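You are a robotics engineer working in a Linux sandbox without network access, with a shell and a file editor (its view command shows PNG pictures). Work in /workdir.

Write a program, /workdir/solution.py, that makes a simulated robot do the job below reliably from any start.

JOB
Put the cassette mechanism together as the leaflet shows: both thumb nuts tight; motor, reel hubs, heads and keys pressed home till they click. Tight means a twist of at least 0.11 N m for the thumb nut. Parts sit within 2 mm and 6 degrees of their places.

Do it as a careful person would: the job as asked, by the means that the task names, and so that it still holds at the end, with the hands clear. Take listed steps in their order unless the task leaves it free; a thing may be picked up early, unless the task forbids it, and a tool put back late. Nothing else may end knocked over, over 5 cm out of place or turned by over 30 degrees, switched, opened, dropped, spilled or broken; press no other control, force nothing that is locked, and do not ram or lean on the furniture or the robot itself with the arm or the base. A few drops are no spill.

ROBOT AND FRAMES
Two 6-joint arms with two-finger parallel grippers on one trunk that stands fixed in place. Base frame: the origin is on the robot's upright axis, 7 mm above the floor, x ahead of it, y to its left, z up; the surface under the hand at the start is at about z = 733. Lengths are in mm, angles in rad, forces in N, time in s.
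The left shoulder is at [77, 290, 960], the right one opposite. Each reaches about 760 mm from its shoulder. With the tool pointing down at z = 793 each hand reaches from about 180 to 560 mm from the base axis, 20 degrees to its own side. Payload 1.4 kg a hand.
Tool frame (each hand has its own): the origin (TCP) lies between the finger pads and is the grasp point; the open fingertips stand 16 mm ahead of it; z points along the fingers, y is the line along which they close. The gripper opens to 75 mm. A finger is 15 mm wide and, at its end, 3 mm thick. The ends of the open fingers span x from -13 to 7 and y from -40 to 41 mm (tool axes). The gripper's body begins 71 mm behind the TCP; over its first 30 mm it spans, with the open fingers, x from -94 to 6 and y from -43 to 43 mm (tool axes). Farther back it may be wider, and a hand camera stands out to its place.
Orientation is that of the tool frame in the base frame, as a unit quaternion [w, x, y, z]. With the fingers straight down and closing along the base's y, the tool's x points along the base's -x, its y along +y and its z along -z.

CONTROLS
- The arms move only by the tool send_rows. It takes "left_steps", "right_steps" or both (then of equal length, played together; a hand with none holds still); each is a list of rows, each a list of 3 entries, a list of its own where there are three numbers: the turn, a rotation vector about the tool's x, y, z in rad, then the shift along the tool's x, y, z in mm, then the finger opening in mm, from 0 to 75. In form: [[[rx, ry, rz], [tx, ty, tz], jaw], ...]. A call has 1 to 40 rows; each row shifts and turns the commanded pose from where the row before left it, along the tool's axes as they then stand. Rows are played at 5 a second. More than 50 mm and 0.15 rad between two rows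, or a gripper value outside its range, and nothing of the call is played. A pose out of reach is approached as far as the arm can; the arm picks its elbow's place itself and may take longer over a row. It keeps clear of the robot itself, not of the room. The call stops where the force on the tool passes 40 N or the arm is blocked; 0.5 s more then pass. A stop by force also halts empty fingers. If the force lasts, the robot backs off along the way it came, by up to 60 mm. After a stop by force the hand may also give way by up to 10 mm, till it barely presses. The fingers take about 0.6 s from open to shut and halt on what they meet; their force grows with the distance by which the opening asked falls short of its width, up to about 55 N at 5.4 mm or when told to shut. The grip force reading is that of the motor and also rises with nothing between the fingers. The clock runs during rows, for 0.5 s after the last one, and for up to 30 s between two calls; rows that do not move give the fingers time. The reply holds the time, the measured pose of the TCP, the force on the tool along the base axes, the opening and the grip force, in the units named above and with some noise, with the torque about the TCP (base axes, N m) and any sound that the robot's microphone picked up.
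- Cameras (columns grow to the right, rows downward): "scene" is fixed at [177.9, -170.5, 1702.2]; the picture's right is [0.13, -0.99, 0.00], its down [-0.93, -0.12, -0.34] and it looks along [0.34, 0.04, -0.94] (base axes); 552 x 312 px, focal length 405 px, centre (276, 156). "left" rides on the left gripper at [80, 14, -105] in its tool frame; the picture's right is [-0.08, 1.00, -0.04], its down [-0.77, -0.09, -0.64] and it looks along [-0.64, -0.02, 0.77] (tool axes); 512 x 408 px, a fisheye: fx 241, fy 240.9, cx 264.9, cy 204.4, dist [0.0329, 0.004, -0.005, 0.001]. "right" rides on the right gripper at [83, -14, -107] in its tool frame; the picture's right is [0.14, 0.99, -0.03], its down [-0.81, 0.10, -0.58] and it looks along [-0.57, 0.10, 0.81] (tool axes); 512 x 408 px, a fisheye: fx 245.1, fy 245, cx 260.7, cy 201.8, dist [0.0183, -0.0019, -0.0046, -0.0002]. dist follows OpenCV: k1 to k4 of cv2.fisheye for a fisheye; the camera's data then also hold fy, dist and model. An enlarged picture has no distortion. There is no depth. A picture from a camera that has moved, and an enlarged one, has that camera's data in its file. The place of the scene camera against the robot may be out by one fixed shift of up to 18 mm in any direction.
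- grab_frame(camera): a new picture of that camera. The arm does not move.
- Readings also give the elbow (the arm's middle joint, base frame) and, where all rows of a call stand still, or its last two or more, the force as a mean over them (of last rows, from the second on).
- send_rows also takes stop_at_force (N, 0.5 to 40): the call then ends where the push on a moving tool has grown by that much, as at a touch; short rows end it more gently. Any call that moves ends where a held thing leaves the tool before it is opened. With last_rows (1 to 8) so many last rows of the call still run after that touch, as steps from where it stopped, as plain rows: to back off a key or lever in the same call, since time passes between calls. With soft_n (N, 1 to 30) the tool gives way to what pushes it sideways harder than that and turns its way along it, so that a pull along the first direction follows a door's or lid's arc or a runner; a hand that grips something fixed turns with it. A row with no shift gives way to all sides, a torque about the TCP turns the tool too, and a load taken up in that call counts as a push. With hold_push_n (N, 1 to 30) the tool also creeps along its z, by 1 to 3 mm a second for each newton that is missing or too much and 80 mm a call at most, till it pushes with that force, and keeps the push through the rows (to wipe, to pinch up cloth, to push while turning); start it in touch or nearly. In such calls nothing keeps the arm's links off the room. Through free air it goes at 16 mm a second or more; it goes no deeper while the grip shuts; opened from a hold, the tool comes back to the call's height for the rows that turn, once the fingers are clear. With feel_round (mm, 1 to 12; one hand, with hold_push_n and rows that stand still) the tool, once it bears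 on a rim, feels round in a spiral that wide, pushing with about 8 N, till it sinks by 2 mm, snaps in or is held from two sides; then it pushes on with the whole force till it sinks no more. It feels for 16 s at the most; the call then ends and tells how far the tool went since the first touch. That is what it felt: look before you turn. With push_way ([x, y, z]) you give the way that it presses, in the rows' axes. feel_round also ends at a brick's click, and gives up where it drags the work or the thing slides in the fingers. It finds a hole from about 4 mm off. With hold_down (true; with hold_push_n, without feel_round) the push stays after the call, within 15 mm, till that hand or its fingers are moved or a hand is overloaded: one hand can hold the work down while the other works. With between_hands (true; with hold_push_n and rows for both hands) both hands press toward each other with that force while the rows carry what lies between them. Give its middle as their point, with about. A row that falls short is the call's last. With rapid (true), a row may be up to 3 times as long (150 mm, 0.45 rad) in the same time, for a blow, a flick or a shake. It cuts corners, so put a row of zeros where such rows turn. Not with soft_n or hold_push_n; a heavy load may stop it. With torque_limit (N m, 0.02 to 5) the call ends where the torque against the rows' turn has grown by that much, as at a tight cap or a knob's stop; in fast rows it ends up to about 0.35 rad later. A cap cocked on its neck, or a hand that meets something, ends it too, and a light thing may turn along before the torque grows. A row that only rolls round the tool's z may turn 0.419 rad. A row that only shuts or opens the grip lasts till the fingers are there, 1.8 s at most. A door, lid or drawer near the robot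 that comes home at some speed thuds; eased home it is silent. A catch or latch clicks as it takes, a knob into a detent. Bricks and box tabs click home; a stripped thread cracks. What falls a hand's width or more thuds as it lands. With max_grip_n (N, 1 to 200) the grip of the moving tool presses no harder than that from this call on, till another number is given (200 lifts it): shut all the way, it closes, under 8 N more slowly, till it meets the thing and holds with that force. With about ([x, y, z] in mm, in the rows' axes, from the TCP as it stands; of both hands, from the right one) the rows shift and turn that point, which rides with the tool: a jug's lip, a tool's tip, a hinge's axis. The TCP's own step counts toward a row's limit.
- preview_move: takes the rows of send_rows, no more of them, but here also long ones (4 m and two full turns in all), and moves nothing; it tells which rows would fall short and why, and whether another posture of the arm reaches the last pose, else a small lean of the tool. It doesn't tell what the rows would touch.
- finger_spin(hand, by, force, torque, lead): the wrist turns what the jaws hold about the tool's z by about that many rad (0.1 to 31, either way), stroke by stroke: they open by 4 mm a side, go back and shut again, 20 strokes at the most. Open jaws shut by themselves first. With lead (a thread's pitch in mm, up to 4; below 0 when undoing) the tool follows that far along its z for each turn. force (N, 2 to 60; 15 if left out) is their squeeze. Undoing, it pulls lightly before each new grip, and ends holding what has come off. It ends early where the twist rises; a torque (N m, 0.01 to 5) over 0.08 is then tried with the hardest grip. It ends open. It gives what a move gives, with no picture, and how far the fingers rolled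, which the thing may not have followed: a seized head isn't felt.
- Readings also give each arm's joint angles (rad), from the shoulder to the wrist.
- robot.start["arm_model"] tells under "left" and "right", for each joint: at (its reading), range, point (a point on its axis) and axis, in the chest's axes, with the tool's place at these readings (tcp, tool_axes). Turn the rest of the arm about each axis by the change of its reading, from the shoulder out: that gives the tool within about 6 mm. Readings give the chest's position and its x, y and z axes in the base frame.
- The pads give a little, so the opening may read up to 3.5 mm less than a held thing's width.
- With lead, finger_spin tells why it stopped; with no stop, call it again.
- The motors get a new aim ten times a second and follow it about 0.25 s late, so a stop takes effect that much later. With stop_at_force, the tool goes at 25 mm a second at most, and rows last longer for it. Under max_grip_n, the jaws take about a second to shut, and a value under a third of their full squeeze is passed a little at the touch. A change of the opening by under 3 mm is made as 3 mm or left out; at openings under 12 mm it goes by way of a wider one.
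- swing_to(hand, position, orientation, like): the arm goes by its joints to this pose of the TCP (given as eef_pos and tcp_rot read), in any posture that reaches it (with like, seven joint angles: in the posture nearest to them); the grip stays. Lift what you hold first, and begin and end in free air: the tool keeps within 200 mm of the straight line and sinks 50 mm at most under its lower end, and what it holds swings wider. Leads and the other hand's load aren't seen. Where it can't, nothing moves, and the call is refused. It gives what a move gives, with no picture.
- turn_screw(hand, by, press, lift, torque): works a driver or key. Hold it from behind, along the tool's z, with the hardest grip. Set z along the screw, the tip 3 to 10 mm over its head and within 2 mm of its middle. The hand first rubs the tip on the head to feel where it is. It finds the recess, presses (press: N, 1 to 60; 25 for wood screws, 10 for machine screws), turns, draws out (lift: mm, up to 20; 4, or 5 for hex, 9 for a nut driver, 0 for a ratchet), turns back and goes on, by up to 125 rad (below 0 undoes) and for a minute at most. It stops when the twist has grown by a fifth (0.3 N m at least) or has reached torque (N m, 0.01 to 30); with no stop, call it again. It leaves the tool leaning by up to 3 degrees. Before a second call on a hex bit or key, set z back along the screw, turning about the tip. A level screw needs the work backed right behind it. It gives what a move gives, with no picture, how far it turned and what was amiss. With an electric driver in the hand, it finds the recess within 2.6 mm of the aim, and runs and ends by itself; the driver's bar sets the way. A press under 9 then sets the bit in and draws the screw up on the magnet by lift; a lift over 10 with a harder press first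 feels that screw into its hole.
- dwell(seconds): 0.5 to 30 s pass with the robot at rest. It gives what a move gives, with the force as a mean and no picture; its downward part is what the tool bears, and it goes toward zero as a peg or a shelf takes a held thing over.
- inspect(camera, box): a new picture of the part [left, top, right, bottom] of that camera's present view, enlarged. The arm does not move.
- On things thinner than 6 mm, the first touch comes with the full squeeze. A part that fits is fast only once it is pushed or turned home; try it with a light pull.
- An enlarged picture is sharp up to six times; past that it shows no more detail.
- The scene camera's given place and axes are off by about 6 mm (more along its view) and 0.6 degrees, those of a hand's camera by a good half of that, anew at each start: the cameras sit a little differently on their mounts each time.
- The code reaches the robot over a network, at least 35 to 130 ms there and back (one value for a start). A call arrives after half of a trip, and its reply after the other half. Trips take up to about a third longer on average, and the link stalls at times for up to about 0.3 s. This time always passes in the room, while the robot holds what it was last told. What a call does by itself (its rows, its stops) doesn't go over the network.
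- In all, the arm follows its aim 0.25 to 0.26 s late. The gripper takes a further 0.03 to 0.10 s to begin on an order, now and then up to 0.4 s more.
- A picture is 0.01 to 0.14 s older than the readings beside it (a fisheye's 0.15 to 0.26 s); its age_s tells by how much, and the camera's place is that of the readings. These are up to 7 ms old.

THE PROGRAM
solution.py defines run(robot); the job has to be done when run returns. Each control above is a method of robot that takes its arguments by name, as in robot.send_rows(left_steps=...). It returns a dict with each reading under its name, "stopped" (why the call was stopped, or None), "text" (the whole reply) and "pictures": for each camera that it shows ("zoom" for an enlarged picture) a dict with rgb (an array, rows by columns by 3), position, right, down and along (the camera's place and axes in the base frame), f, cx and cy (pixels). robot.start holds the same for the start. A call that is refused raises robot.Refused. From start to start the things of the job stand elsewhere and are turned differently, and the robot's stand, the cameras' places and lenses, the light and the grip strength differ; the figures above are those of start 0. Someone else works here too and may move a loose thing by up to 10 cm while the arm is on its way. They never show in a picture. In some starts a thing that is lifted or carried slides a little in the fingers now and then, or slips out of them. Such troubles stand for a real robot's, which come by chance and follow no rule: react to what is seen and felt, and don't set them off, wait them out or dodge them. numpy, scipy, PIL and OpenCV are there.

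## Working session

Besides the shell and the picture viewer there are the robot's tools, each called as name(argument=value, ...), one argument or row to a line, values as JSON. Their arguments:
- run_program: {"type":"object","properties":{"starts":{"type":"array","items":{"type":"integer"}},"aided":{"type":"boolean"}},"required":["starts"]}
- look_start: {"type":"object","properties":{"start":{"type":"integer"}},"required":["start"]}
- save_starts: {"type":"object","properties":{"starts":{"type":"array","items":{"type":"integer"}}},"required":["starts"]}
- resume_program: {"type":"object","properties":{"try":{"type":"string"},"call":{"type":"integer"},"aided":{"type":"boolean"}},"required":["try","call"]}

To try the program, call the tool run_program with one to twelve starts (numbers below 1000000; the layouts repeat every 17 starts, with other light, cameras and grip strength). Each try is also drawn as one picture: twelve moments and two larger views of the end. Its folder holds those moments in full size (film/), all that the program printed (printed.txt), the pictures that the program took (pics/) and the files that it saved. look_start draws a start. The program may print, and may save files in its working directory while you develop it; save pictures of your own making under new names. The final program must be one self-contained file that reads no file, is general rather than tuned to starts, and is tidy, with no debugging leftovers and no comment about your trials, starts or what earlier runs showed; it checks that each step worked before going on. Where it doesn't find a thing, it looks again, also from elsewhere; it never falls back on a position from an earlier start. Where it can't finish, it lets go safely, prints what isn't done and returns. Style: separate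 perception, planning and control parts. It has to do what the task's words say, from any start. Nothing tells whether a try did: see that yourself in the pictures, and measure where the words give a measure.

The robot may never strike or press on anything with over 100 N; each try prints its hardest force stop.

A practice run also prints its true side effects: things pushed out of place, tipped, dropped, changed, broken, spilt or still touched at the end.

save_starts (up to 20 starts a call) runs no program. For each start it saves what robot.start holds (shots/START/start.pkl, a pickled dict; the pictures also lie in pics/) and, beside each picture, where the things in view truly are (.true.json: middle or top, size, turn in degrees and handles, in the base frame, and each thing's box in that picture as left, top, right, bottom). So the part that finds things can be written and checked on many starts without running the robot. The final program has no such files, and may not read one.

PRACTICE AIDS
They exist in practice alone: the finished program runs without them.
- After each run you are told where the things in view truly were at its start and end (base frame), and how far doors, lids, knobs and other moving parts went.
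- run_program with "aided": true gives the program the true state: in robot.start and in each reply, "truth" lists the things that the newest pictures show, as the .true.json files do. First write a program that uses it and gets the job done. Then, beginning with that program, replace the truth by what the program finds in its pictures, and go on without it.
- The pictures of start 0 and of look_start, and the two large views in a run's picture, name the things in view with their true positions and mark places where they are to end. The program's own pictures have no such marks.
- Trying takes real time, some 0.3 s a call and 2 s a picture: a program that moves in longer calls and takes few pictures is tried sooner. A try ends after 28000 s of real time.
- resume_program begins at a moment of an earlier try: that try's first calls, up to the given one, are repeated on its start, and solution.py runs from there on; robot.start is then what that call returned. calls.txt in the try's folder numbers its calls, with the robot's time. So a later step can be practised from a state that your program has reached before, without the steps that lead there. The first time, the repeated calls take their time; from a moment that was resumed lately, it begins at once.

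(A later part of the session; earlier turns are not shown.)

View /tmp/m.png

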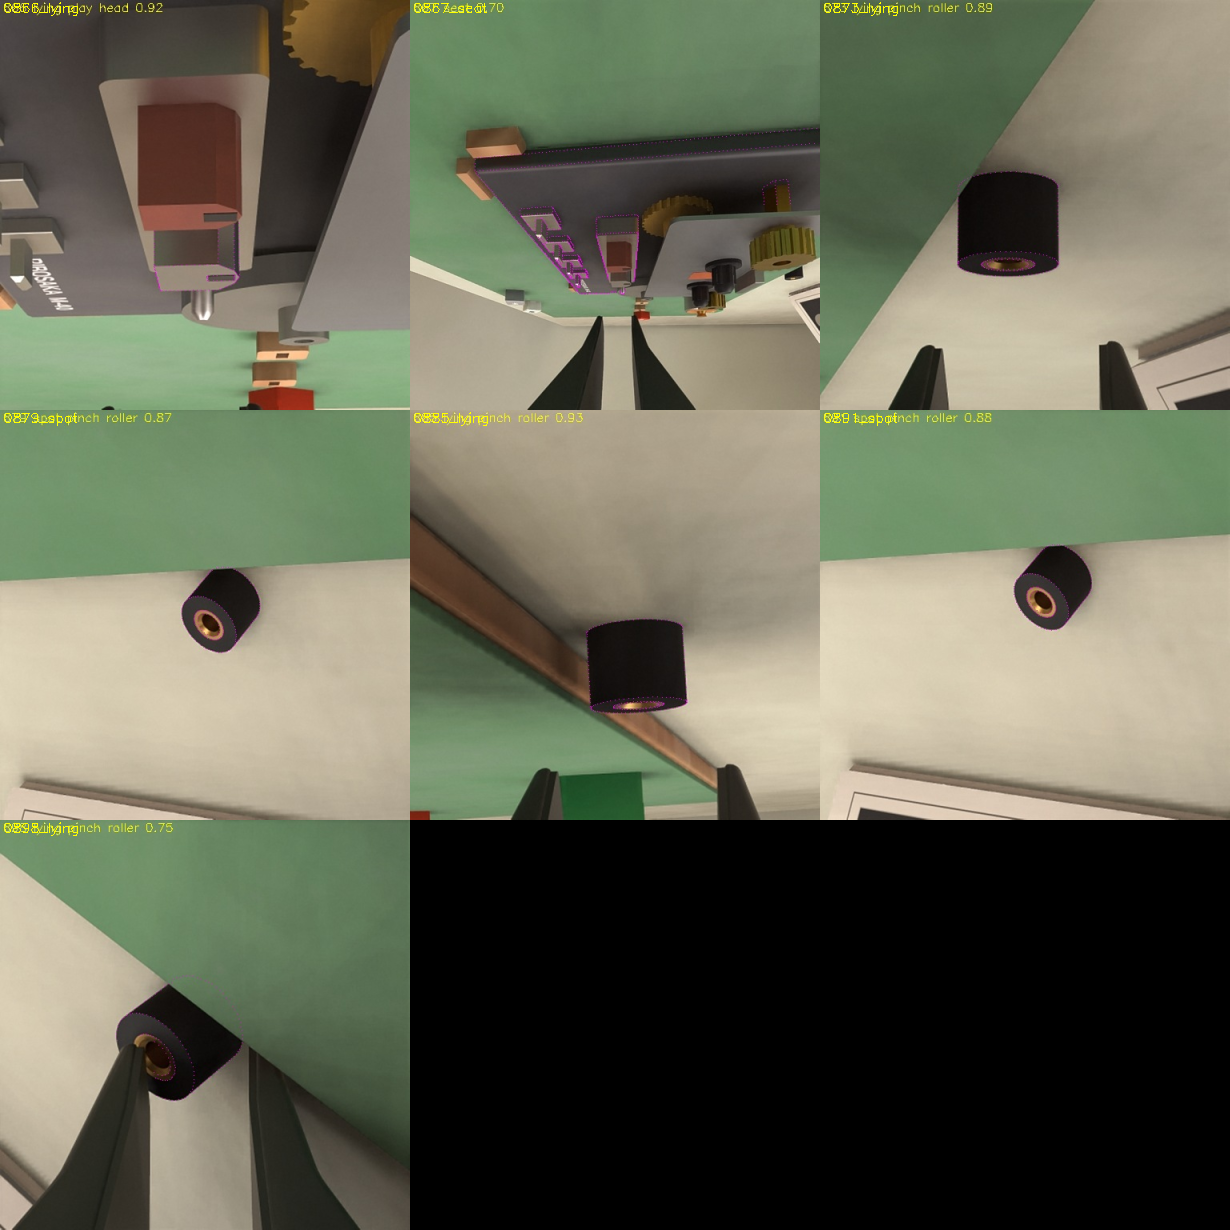

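```bash
cd /workdir && wc -l src/*.py && cat tools/mk.sh
```

```text
    90 src/s10_geometry.py
    67 src/s15_kinematics.py
   136 src/s20_shapes.py
   327 src/s30_things.py
   239 src/s40_fitting.py
   104 src/s45_calibration.py
   145 src/s50_looking.py
   195 src/s55_parts.py
   437 src/s60_planning.py
   136 src/s70_arm.py
   253 src/s80_station.py
   308 src/s85_handling.py
   143 src/s90_job.py
  2580 total
#!/bin/bash
cd /workdir; cat src/s*.py "$@" > solution.py; python3 -m py_compile solution.py; date
```

```bash
cd /workdir && cat src/s85*.py
```

```text
# =====================================================================================
# CONTROL: handling a part
# =====================================================================================


class Handling:
    """One hand's work on one part: taking it, and setting it down, putting it in its seat or making it fast."""

    # Where to aim after taps that missed a seat: toward the camera and across, in parts of the seat's slack.
    AIMS = 0.8 * np.array([(0, 0), (0, 0), (-1, 0), (1, 0), (-2, 0), (2, 0), (0, 1), (0, -1), (0, 0)])
    NUT_TORQUE = 0.19  # N m; well over the twist that is asked for, as the reading is coarse

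    def __init__(self, station, part, carry):
        self.station, self.bench, self.part, self.carry = station, station.bench, part, carry
        self.arm, self.camera = station.arms[carry.hand], station.cameras[carry.hand]
        self.grasp, self.taken_at, self.goal = carry.grasp, None, None
        self.chassis = self.bench.frame  # as this hand's camera last saw it

    # ---- looking

    def _close_view(self):
        part, radius = self.part, self.part.kind.model.radius + 9
        things = [(model, shift(0, 0, -2.5 * (model.radius > 24)) @ frame)  # what it may lie on mustn't hide it
                  for model, frame in self.bench.things(part, sure=True)]
        return self.camera.view(part.middle, radius).among(things, part.middle, radius)

    def _see_lying(self, within=np.inf):
        view = self._close_view()
        seen = refind_lying(view, self.part.kind, self.part.frame)
        if seen.support < 0.5 or np.linalg.norm((seen.frame - self.part.frame)[:3, 3]) > within:
            raise Unseen(f"the {self.part.kind.name} isn't where it was")
        self.part.frame = seen.frame
        return view

    def _see_held(self):
        part, tool = self.part, self.arm.tool
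        if not -4 < self.arm.width - self.carry.width < 2.5:
            raise Setback(f"the {part.kind.name} isn't in the fingers as it should be")
        part.frame = tool @ inv(self.grasp)
        view = self._close_view()
        seen = refind_held(view, part.kind, part.frame, tool)
        if seen.support < 0.45:
            raise Unseen(f"the {part.kind.name} can't be made out in the fingers")
        part.frame, self.grasp = seen.frame, inv(seen.frame) @ tool
        return view

    def _see_seat(self, close, place):
        """Where the part of a close view is, in the frame of its place on the chassis."""
        part = self.part
        views = [close, self.camera.view(apply(self.camera.frame, 100 * Lookouts.BEST_SIGHT) + 0.4 * (part.middle - close.eye), 100)]
        fitted = [(other.kind.plain, self.chassis @ inv(self.bench.frame) @ other.frame, 1.0)
                  for other in self.bench.parts if other.seat and other is not part]
        for view in views:
            view.screens = view.screens[:2] + fitted + [(part.kind.plain, part.frame, 1.0)]
        seen = refind_chassis(*views, self.bench.chassis, self.chassis)
        if seen.support < 0.45:
            raise Unseen("the chassis can't be made out")
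        self.chassis = seen.frame
        return inv(self.chassis @ place) @ part.frame

    def _see_in_touch(self, place):
        """Where the held part is, in the frame of its place, while a load bends the arm off its readings."""
        off, unloaded = shift(EZ) @ self._reckon(place), self.chassis
        with contextlib.suppress(Unseen):
            off = self._see_seat(self._see_held(), place)
        self.chassis = unloaded
        return off

    def _reckon(self, place):
        """Where the held part is, in the frame of its place, going by the arm's readings."""
        return inv(self.chassis @ place) @ self.arm.tool @ inv(self.grasp)

    # ---- taking and letting go

    def _come_down(self, tool, held=None):
        arm, self.goal = self.arm, tool
        self.station.travel(arm.hand, arm.joints_for(shift(0, 0, 18) @ tool), held)
        arm.descend(tool, 15)
        arm.trim(tool, 0.8)

    def _headroom(self):
        """How far over the grasp the fingers are clear of the part."""
        part = self.part
        return apply(part.frame, part.kind.plain.corners)[:, 2].max() + 10 - fingertip_height(part.frame @ self.grasp, self.carry.opening)

    def _miss(self):
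        """How far the tool is off the grasp, along its axes."""
        return step_between(self.part.frame @ self.grasp, self.arm.tool)[3:]

    def hover(self):
        """Go over the part and look at it; tell how far it lies beside where the plan has it."""
        self.arm.opening, planned = self.carry.opening, self.part.frame
        self._come_down(shift(0, 0, self._headroom()) @ planned @ self.grasp)
        self._see_lying()
        return np.linalg.norm(((self.part.frame - planned) @ self.grasp)[:2, 3])

    def straddle(self):
        """Bring the open fingers down round the part."""
        arm, part, blocked = self.arm, self.part, 0
        for attempt in range(8):
            tool, leeway = part.frame @ self.grasp, np.array([1, 1.8, 1]) * (1 + 0.15 * attempt)
            arm.descend(tool, self._headroom())
            blocked += arm.tool[2, 3] > tool[2, 3] + 4.5
            if blocked == 3:
                break
            arm.trim(tool, 0.5)
            if np.linalg.norm(self._miss() / leeway) < 1.5:
                self._see_lying(within=8)
                if np.linalg.norm(self._miss() / leeway) < 1:
                    return
        raise Setback(f"the fingers didn't get round the {part.kind.name}")

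    def grip(self):
        arm = self.arm
        self.taken_at = arm.tool
        arm.set_fingers(0)
        self.grasp = inv(self.part.frame) @ arm.tool @ shift(-self._miss() * EY)

    def lift(self):
        self.arm.rise(self._headroom())
        self._see_held()

    def set_down(self, tool):
        """Lower the part to the surface under a frame of the tool, and let it go there."""
        arm, part = self.arm, self.part
        floor = self.station.room(part).under(part.kind, tool @ inv(self.grasp))

        def height(tool):
            return min(part.kind.foot(tool @ inv(self.grasp)), fingertip_height(tool, arm.width)) - floor

        self._come_down(shift(0, 0, 6 - height(tool)) @ tool, part)
        arm.sink(height(arm.tool) + 4)
        self.let_go()

    def set_aside(self):
        """Set the part down on the bare board, the same way up as it lay; if there is no room, where it lay."""
        part = self.part
        part.frame = self.arm.tool @ inv(self.grasp)
        tool = plan_setting_aside(self.station.room(part), self.arm.hand, part.kind, self.taken_at @ inv(self.grasp),
                                  self.grasp, self.carry.width)
        self.set_down(self.taken_at if tool is None else tool)

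    def let_go(self):
        """Open the fingers and rise; a part that isn't in its seat is taken to come to rest on what lies below."""
        arm, part = self.arm, self.part
        arm.relax()
        part.frame = arm.tool @ inv(self.grasp)
        if part.seat:
            place = self._nearest_place()
            part.frame = self.chassis @ shift(0, 0, max(self._reckon(place)[2, 3], 0)) @ place
        else:
            down = max(part.kind.rests, key=lambda down: -part.frame[2, :3] @ down)
            frame = turn(swing(part.frame[:3, :3] @ down, -EZ), part.middle) @ part.frame
            part.frame = shift(0, 0, self.station.room(part).under(part.kind, frame) - part.kind.foot(frame)) @ frame
            part.doubt()
        opening = max(self.carry.width, arm.width + 2) + TIGHT_GAP
        rims = [2 * grip.flange for grip in part.kind.grips if 0 < 2 * grip.flange < opening + 6]  # a fingertip may catch on these
        arm.set_fingers(max([opening] + [rim + TIGHT_GAP for rim in rims]))
        try:
            arm.rise(30)
        except Halted:  # the call ends early if a finger has brushed the part
            arm.rise(20)

    def break_off(self, on_the_spot):
        """Get the hand free after a setback; a loose part that it holds is set aside, or down on the spot."""
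        arm = self.arm
        if arm.opening:
            arm.rise(30)
        elif self.part.seat or arm.width < 1.5:
            self.let_go()
        elif on_the_spot:
            self.set_down(arm.tool)
        else:
            arm.relax()
            arm.rise(30)
            self.set_aside()

    # ---- seating

    def _best_place(self, seat):
        """The part's frame on the chassis, turned the way that suits the hand."""
        places = shift(seat.place) @ self.part.kind.twins
        room = self.station.room(self.part)
        costs = np.min([room.pose_costs(self.arm.hand, shift(0, 0, proud) @ self.bench.frame @ places @ self.grasp,
                                        self.carry.width) + 2 * proud for proud in range(5)], 0)
        if not np.isfinite(costs.min()):
            raise Setback(f"the {self.part.kind.name} can't be fitted as it is held")
        return places[costs.argmin()]

    def _nearest_place(self):
        """The part's frame on the chassis, turned most nearly as the part is."""
        part = self.part
        return min(shift(part.seat.place) @ part.kind.twins, key=lambda twin: np.abs(self.chassis @ twin - part.frame)[:3, :3].max())

    def insert(self, seat):
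        """Put the held part in its seat, press it home if it clicks, and let it go."""
        part, height = self.part, None
        try:
            height = self._enter(seat, self._best_place(seat))
        finally:
            part.seat = seat if part.fast or height is not None else None
        if part.kind.hold == "click":
            self.press(26)
        else:
            self.arm.rise(-2 * self.arm.TRAIL - height - 2 * (part.kind.hold == "loose"))
        self.let_go()

    def _enter(self, seat, place):
        """Tap the part on its seat till it slips in; tell how far it then has to go."""
        arm, taps = self.arm, 0
        self._come_down(self.chassis @ shift(0, 0, seat.depth + 7) @ place @ self.grasp, self.part)
        self._see_seat(self._see_held(), place)
        sight = rot(heading(apply(inv(self.chassis), self.camera.frame[:3, 3]) - seat.place) * EZ)
        for attempt in range(36):
            aimed = shift(sight[:, :2] @ self.AIMS[taps] * seat.slack) @ place
            tool = self.chassis @ shift(0, 0, seat.depth + 1.2) @ aimed @ self.grasp
            arm.descend(tool, 10)
            arm.trim(tool, 0.5)
            leeway = seat.slack * (0.55 + 0.02 * attempt)
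            if aside(self.part.kind, self._reckon(aimed)) > leeway:
                continue
            if (taps or seat.slack < 1.3) and aside(self.part.kind, self._see_seat(self._see_held(), aimed)) > 1.2 * leeway:
                continue
            height = self._tap(seat, place)
            if height is not None:
                return height
            taps += 1
            if taps == len(self.AIMS):
                break
        raise Setback(f"the {self.part.kind.name} didn't find its seat")

    def _tap(self, seat, place):
        """Bear down on the seat; tell how far the part has yet to go, or None if it didn't slip in.
        A leaning tool is lowered only just to the touch, or it would skid."""
        arm, kind, clicks = self.arm, self.part.kind, self.part.kind.hold == "click"
        beyond = np.interp(angle_between(arm.tool[:3, 2], -EZ) / DEG, (20, 45), (5.8, 1.2))
        arm.sink(max(self._reckon(place)[2, 3] - seat.depth, 0) + beyond)
        if self._reckon(place)[2, 3] > seat.depth - 4:
            self.wiggle(2 if kind.large else 5, 0.2)
        for may_press in (clicks, False):
            if self.part.fast:
                return 0.0
            off = self._see_in_touch(place)
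            if aside(kind, off) < 4.5 and off[2, 3] < seat.depth - (1.5 if clicks else 3.5):
                return off[2, 3]
            if not may_press or aside(kind, off) > 2.8:
                return None
            self.wiggle(10, 0.3)
            self.press(18)

    def wiggle(self, force, slant):
        """Press down and a little to all sides in turn, so that the part slides down its lead-in."""
        arm = self.arm
        point, rest = (arm.tool @ inv(self.grasp))[:3, 3], arm.joints
        round_about = [(slant * np.cos(angle), slant * np.sin(angle), -1) for angle in np.arange(6) * np.pi / 3]
        arm.go([rest + arm.pushing(point, force * np.array(way)) for way in [-0.7 * EZ, -EZ, *round_about, -EZ, -0.4 * EZ]])

    def press(self, most):
        """Press the held part down, harder and harder, till it clicks or the most force (N) is reached."""
        arm, force = self.arm, 2
        point, rest = (arm.tool @ inv(self.grasp))[:3, 3], arm.joints
        while not self.part.fast and force < most and np.linalg.norm(arm.force) < 33:
            force += 4
            arm.follow([rest + arm.pushing(point, share * force * -EZ) for share in (0.9, 1)])
        arm.follow([rest + arm.pushing(point, force / 2 * -EZ), arm.joints])

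    def tighten(self, stroke):
        """Turn the straddled nut stroke by stroke, till it has stood against the torque twice running."""
        arm, part = self.arm, self.part
        axis, start, stands = part.frame[:3, 3], part.frame @ self.grasp, 0
        lowest = start[2, 3] - np.clip((apply(inv(self.chassis), axis) - part.seat.place)[2] - 1, 0, 4)

        def arc(first, last, pace, push=0.0):
            angles = np.linspace(first, last, 2 + int(abs(last - first) / pace))[1:]
            return arm.joints_for(np.array([shift(0, 0, -push) @ turn(-angle * EZ, axis) @ start for angle in angles]))

        for count in range(int(10 * 2 * np.pi / stroke)):
            arm.set_fingers(0)
            postures = arc(0, min(stroke, 1), 0.07) if stands else arc(0, stroke, 0.14, arm.TRAIL + 2 if count < 3 else 1.5)
            stands = stands + 1 if arm.turn_against(postures, self.NUT_TORQUE) else 0
            turned = -rotvec(arm.tool @ inv(start))[2]
            arm.relax()
            arm.set_fingers(self.carry.opening)
            part.fast = stands == 2
            if part.fast:
                break
            start[2, 3] = max(start[2, 3] - NUT_PITCH * turned / (2 * np.pi), lowest)
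            arm.go(arc(turned, 0, 0.14))
            arm.trim(start, 0.3)
            for _ in range(4):
                if np.linalg.norm(step_between(start, arm.tool)[3:] / (2, 3, 2)) < 1:
                    break
                arm.descend(start, 5)
                arm.trim(start, 0.5)
        arm.rise(30)

    def check(self):
        """Look how far the part, now let go, stands proud of its place; None if it isn't seen in its seat."""
        part, place, proud = self.part, self._nearest_place(), None
        with contextlib.suppress(Setback):
            view = self._see_lying()
            self._see_seat(view, place)
            self.bench.slide(self.chassis, 0.3)
            proud = standing(view, part.kind, part.frame, self.chassis @ place, 3)
        part.frame = self.bench.frame @ place
        return proud
```

```bash
cd /workdir && cat src/s90*.py src/s80*.py
```

```text
# =====================================================================================
# THE JOB
# =====================================================================================


class Step:
    """The work of getting a part into one seat and making it fast there."""

    def __init__(self, station, seat):
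        self.station, self.bench, self.seat = station, station.bench, seat
        self.handling, self.fetched = None, False
        self.searches = self.replans = self.fastenings = self.mishaps = 0

    @property
    def seated(self):
        return next((part for part in self.bench.parts if part.seat is self.seat), None)

    def complete(self):
        """Work on till the part is seen to be home, trying again after setbacks."""
        for _ in range(24):
            try:
                if not self.seated:
                    self._carry(self._locate())
                elif self._is_home(self.seated):
                    self.seated.home = True
                    return
                else:
                    self._fasten(self.seated)
            except Setback as setback:
                print(f"{self.seat.kind}: {setback}; trying again")
                self._recover(setback)
        raise Setback(f"the {self.seat.kind} couldn't be fitted")

    def _locate(self):
        """A loose part for the seat that is known for sure."""
        station, name, near = self.station, self.seat.kind, None
        for _ in range(8):
            known = [part for part in self.bench.parts if part.kind.name == name]
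            part = max((part for part in known if not part.seat), key=lambda part: part.likeness, default=None)
            if part is None:
                self.searches += 1
                station.search([name] * (len(known) + 1), 20 * (self.searches < 6), near)
            elif part.likeness > 0.7:
                return part
            else:
                near, part = part.middle, station.look_again(part)
                if part and part.kind.name == name and part.sure:
                    return part
        raise Setback(f"no {name} was found")

    def _plan(self, part):
        carry = plan_carry(self.station.room(part), part, self.seat, may_fetch=not self.fetched)
        if carry is None:
            part.doubt()
            raise Setback(f"the {part.kind.name} can't be reached")
        return carry

    def _carry(self, part):
        """Take a loose part to its seat, or to a stop on its way."""
        carry, height = self._plan(part), part.middle[2]
        handling = self.handling = Handling(self.station, part, carry)
        if handling.hover() > 5 + 4 * self.replans:  # far out, the two hands may not agree on where it lies
            part.frame = shift(0, 0, height - part.middle[2]) @ part.frame
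            self.replans += 1
        else:
            self.replans = 0
            handling.straddle()
            handling.grip()
            handling.lift()
            if carry.release is None:
                return handling.insert(self.seat)
            handling.set_down(carry.release)
            self.fetched = True
        self.handling = None

    def _fasten(self, part):
        """Take hold of the part in its seat, and turn it tight or press it home."""
        hold = part.kind.hold
        carry, stroke = plan_turning(self.station.room(part), part.kind, part.frame) if hold == "thread" else (self._plan(part), 0)
        if carry is None:
            raise Setback(f"the {part.kind.name} can't be turned")
        handling = self.handling = Handling(self.station, part, carry)
        handling.hover()
        handling.straddle()
        if hold == "thread":
            handling.tighten(stroke)
        else:
            handling.grip()
            handling.wiggle(6, 0.2)
            if hold == "click":
                handling.press(34)
            handling.let_go()
            if hold == "click" and not part.fast:
                self.bench.mishaps.append((carry.hand, handling.goal, 2))
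        self.fastenings += 1

    def _is_home(self, part):
        """Whether the part has clicked, or else is seen to be all the way down and is tight where it should."""
        hold, handling, self.handling = part.kind.hold, self.handling, None
        proud = handling and handling.check()
        if hold == "click" and part.fast:
            return True
        if proud is None:
            proud = self.station.check(part)
        if hold == "click":  # its click may have gone unheard
            return self.fastenings > 3 and proud < 0.25 * self.fastenings
        if hold == "thread":
            return part.fast and proud < 2.5 + self.fastenings
        return proud < 1.6 + 0.3 * self.fastenings

    def _recover(self, setback):
        """Get the hand free after a setback; after a few, look whether the board has slid."""
        handling, self.handling = self.handling, None
        if handling:
            self.mishaps += 1
            self.bench.mishaps.append((handling.arm.hand, handling.goal, 8 if isinstance(setback, Halted) else 2))
            for attempt in range(5):
                with contextlib.suppress(Setback):
                    handling.break_off(on_the_spot=attempt > 2)
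                    if self.mishaps % 3 == 0:
                        self.station.refind_chassis()
                    break
            if not handling.part.seat:
                handling.part.doubt()


def run(robot):
    station, left = Station(robot), None
    try:
        station.get_bearings()
        left = places = seats(station.read_leaflet(), station.bench.scale)
        station.search([seat.kind for seat in places], 16)
        for count in itertools.count():
            Step(station, left[0]).complete()
            print(f"{left[0].kind}: fitted")
            left = [seat for seat in places if not any(part.home and part.seat is seat for part in station.bench.parts)]
            if not left:
                break
            if count > 2 * len(places):
                raise Setback("parts keep coming loose")
    except (Setback, robot.Refused) as trouble:
        print(f"Stopped: {trouble}. Not done: {', '.join(seat.kind for seat in left) if left else 'all parts'}.")
    station.withdraw()
# =====================================================================================
# CONTROL: moving about the bench and looking round
# =====================================================================================


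def raised_posture(hand, place, yaw):
    side = SIDES[hand]
    return backward(hand, pose(rot(side * yaw * EZ) @ rot(-0.45 * EY) @ TOOL_DOWN, np.multiply(place, (1, side, 1))))


class Station:
    """The two arms with their cameras at the bench. One arm works at a time, while the other waits aside."""

    OVERVIEW = {hand: raised_posture(hand, (330, 330, 1040), -0.35) for hand in SIDES}
    ASIDE = {hand: raised_posture(hand, (290, 450, 1040), 0.3) for hand in SIDES}

    def __init__(self, robot):
        start = robot.start
        self.calibration = Calibration({hand: inv(read_tool(start, hand)) @ camera_frame(start["pictures"][hand])
                                        for hand in SIDES})
        self.arms = {hand: Arm(robot, hand, self.calibration, self._hear) for hand in SIDES}
        self.cameras = {hand: Camera(robot, arm) for hand, arm in self.arms.items()}
        self.at_work = set(SIDES)
        self.bench = self.lookouts = None

    def _hear(self, sound, fingertips):
        """A part snaps as it goes home, and pops if it comes loose again: the nearest one that could."""
        loose = sound == "pop"
        parts = [part for part in (self.bench.parts if self.bench else [])
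                 if part.kind.hold == "click" and part.fast == loose and np.linalg.norm(part.middle - fingertips) < 45]
        if parts:
            part = min(parts, key=lambda part: np.linalg.norm((part.middle - fingertips)[:2]))
            part.fast, part.home = not loose, False

    def room(self, without=None):
        return Room(self.bench, self.calibration, without)

    def travel(self, hand, goal, held=None):
        """Go to a posture by a clear route."""
        for other in self.at_work - {hand}:
            self.step_aside(other)
        self.at_work.add(hand)
        self._go(hand, goal, held)

    def step_aside(self, hand):
        self._go(hand, self.ASIDE[hand])
        self.at_work.discard(hand)

    def _go(self, hand, goal, held=None):
        arm = self.arms[hand]
        load = apply(inv(arm.tool) @ held.frame, held.kind.plain.corners[::3]) if held else ()
        route = self.room(held).route(hand, arm.joints, goal, arm.opening, load)
        if route is None:
            raise Setback(f"the {hand} arm has no clear way")
        arm.go(route + [goal])

    def set_bench(self, behind=None, leaflet=None):
        """Take the bench to be where the calibration has it; an unseen leaflet is taken to stand close behind."""
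        self.bench = Bench(self.calibration.chassis, self.calibration.scale, leaflet)
        if leaflet is None:
            self.bench.leaflet = Fit(leaflet_frame(self.bench, behind), 0, 0, 0, None, 1.55)
        room = self.room()
        self.lookouts = {hand: Lookouts(hand, room) for hand in SIDES}

    def get_bearings(self):
        """Find the board, and learn the errors of both arms by looking at the chassis from many sides."""
        for hand, arm in self.arms.items():
            arm.go([self.OVERVIEW[hand]])
        self.calibration.chassis = find_board([camera.whole() for camera in self.cameras.values()])
        for hand, arm in self.arms.items():
            arm.go([self.ASIDE[hand]])
        self.at_work.clear()
        self.set_bench(behind=70)
        for hand in sorted(SIDES, key=lambda hand: np.linalg.norm(ARM_BASE[hand] - self.bench.frame[:3, 3])):
            self._calibrate(hand)

    def _calibrate(self, hand):
        arm, calibration = self.arms[hand], self.calibration
        visited, sightings, fingers = [], 0, 0
        while sightings < 9 or fingers < 2:
            if len(visited) > 18:
                raise Setback(f"the {hand} camera can't make out the chassis and its own fingers")
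            middle, lookouts = apply(calibration.chassis, CHASSIS_MIDDLE), self.lookouts[hand]
            costs = lookouts.costs(middle, (330, 260, 180)[sightings % 3], (0.75, 0.6)[sightings % 2])
            if visited:
                costs -= 2.5 * np.linalg.norm(lookouts.joints[:, None] - visited, axis=2).min(1)
            visited.append(lookouts.joints[costs.argmin()])
            arm.opening = 75 - 20 * (fingers == 1)
            self.travel(hand, visited[-1])
            if fingers < 2:
                fingers += self._sight_fingers(hand)
            view = self.cameras[hand].view(middle, 135 if sightings else 190)
            seen = find_chassis(view, self.bench.chassis.scaled(calibration.scale / self.bench.scale), calibration.chassis)
            if seen.support > 0.55 and seen.count > 120:
                calibration.add(hand, arm.posture, inv(view.frame) @ seen.frame)
                sightings += 1
                if sightings in (1, 3, 9):
                    calibration.solve()
                    self.set_bench(behind=115)

    def _sight_fingers(self, hand):
        arm = self.arms[hand]
        view = self.cameras[hand].view(apply(arm.tool, (0, 0, 0)), 25 + 0.6 * arm.width)
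        seen = find_fingers(view, arm.tool, arm.width)
        if seen.support > 0.6:
            doubt = np.linalg.inv(seen.information) + np.linalg.inv(stiffness(0.002, 0.15))
            self.calibration.finger_fits.append(
                (hand, inv(view.frame) @ seen.frame, np.linalg.cholesky(np.linalg.inv(doubt)).T))
        return seen.support > 0.6

    def views_of(self, point, radius, distance, normal=EZ):
        """Views of a point of a surface from one lookout after another, each from a new side."""
        eyes = []
        while True:
            options = []
            for hand in SIDES:
                lookouts = self.lookouts[hand]
                costs = lookouts.costs(point, distance, 0.65, normal) + 1.5 * (hand not in self.at_work)
                costs += 0.4 * np.abs(lookouts.joints - self.arms[hand].joints).max(1)
                for eye in eyes:
                    costs += 6 * np.exp(8 * (unit(lookouts.cameras[:, :3, 3] - point) @ unit(eye - point) - 1))
                options.append((costs.min(), hand, costs.argmin()))
            _, hand, best = min(options)
            self.arms[hand].opening = 75
            self.travel(hand, self.lookouts[hand].joints[best])
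            view = self.cameras[hand].view(point, radius)
            eyes.append(view.eye)
            yield view

    def read_leaflet(self):
        """Find the leaflet, and read from it in which order the keys go."""
        views, guess = [], leaflet_frame(self.bench, 170)
        for view in itertools.islice(self.views_of(apply(guess, (0, 150, 0)), 330, 480, guess[:3, 2]), 8):
            views = views[-1:] + [view]
            leaflet = find_leaflet(views, self.bench)
            if leaflet.support > 0.55 and leaflet.count > 200:
                break
        else:
            raise Setback("the leaflet wasn't found")
        self.set_bench(leaflet=leaflet)
        drawing = apply(leaflet.frame, leaflet.scale * Model(top_view_solids()).middle)
        orders = []
        for view in itertools.islice(self.views_of(drawing, 75, 280, leaflet.frame[:3, 2]), 8):
            order = read_key_order(view, leaflet)
            if order and order in orders:
                return order
            orders.append(order)
        raise Setback("the order of the keys couldn't be read from the leaflet")

    def missing(self, names):
        """Which of the parts named aren't known for sure."""
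        return Counter(names) - Counter(part.kind.name for part in self.bench.parts if part.sure)

    def search(self, names, looks, near=None):
        """Look over the bench, first near a point, till all the parts named are known or the looks are spent."""
        bench = self.bench
        grid = np.stack(np.meshgrid(np.arange(-540, 541, 24), np.arange(-264, 313, 24), [BOARD_TOP]), -1).reshape(-1, 3)
        cells = apply(bench.frame, bench.scale * (grid + np.r_[BOARD_MIDDLE, 0]))
        on_leaflet = apply(inv(bench.leaflet.frame), cells)
        cells = cells[bench.on_table(cells) & (cells[:, 0] > np.where(np.abs(cells[:, 1]) < 440, 150, 70))
                      & ((np.abs(on_leaflet[:, 0]) > LEAFLET_SIZE[0] / 2) | (on_leaflet[:, 2] > 0))]
        chance = np.exp(-np.maximum(bench.beyond_board(cells) - 50, 0) / 25)
        if near is not None:
            chance *= 0.02 + np.exp(-(np.linalg.norm(cells - near, axis=1) / 110) ** 2)
        covers, tried = {}, []
        for hand, lookouts in self.lookouts.items():
            distance, slope, off = lookouts.sight(cells)
            covers[hand] = ((distance < 350) & (off < 0.47)) * np.clip((slope - 0.5) / 0.25, 0, 1).astype(np.float32)
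        for look in range(looks):
            if not self.missing(names):
                return
            gains = {hand: covers[hand] @ chance * (1 if hand in self.at_work else 0.6) for hand in SIDES}
            hand = max(gains, key=lambda hand: gains[hand].max())
            camera, lookouts, best = self.cameras[hand], self.lookouts[hand], gains[hand].argmax()
            self.arms[hand].opening = 75
            self.travel(hand, lookouts.joints[best])
            view = camera.view(apply(camera.frame, 100 * Lookouts.BEST_SIGHT), 62)
            spots = unexplained_spots(view, bench)
            likely = (bench.beyond_board(spots) < 70 + 8 * look) & bench.on_table(spots)
            if near is None and look < 10:
                likely &= ~bench.on_chassis(spots)
            for spot in spots[likely & view.shows_well(spots)][:20]:
                if self.missing(names) and sum(np.linalg.norm(spot - other) < 12 for other in tried) < 2 + look // 5:
                    tried.append(spot)
                    self._identify(camera, view, spot, bench.kinds[names[0]] if len(set(names)) == 1 else None)
            chance *= 1 - 0.92 * covers[hand][best] * view.shows_well(cells)
            covers[hand][np.linalg.norm(lookouts.cameras[:, :3, 3] - view.eye, axis=1) < 70] *= 0.6

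    def _identify(self, camera, view, spot, lost):
        """Look closely at a spot of a wide view, and note the part that lies there."""
        bench = self.bench
        there = [part for part in bench.parts if not part.seat and part.kind.plain.hides(
            apply(inv(part.frame), view.eye), apply(inv(part.frame), [2 * spot - view.eye]), 2)[0]]
        if any(part.sure for part in there):
            return
        bench.parts = [part for part in bench.parts if part not in there]
        for large in (True, False):
            found = recognise(view if large else camera.view(spot, 42), bench, spot,
                              [kind for kind in bench.kinds.values() if kind.large == large], lost)
            others = [part for part in bench.parts if part.sure and part.kind.large <= large]
            if found and all(np.linalg.norm(found.middle - other.middle) > 10 for other in others):
                there.append(found)
                if found.likeness > 0.7:
                    break
        bench.parts += sorted(there, key=lambda part: part.likeness)[-1:]

    def look_again(self, part):
        """Look closely at where a part should lie, and note what lies there in its stead; that may be None."""
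        bench, found = self.bench, []
        bench.parts.remove(part)
        kinds = [kind for kind in bench.kinds.values() if kind.large == part.kind.large]
        for view in itertools.islice(self.views_of(part.middle, part.kind.model.radius + 25, 200), 3):
            seen = recognise(view, bench, part.middle, kinds, part.kind)
            if seen:
                seen.likeness += 0.15 * any(seen.agrees_with(other) for other in found)
                found.append(seen)
                if seen.likeness > 0.62:
                    break
        best = max(found, key=lambda part: part.likeness, default=None)
        bench.parts += [best] if best else []
        return best

    def check(self, part):
        """Look from a few sides how far a part stands proud of its place; if it isn't seen there, it counts as loose."""
        bench, radius = self.bench, part.kind.model.radius + 20
        self.refind_chassis()
        place = pose(part.frame[:3, :3], apply(bench.frame, part.seat.place))
        for view in itertools.islice(self.views_of(part.middle, radius, 200), 4):
            seen = refind_lying(view.among(bench.things(part, sure=True), part.middle, radius), part.kind, place)
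            proud = standing(view, part.kind, seen.frame, place, 4)
            if seen.support > 0.5 and proud is not None:
                return proud
        part.seat, part.fast = None, False
        part.doubt()
        raise Setback(f"the {part.kind.name} isn't in its seat")

    def refind_chassis(self):
        """Look whether the board has slid."""
        bench = self.bench
        middle = apply(bench.frame, CHASSIS_MIDDLE)
        for view in itertools.islice(self.views_of(middle, 135, 260), 3):
            view.screens += [(part.kind.plain, part.frame, 1.0) for part in bench.parts if part.seat]
            seen = find_chassis(view, bench.chassis, bench.frame)
            if seen.support > 0.55 and seen.count > 100:
                return bench.slide(seen.frame, 1)

    def withdraw(self):
        """Take both hands clear of the work."""
        for hand in sorted(self.at_work):
            with contextlib.suppress(Setback):
                self.step_aside(hand)
```

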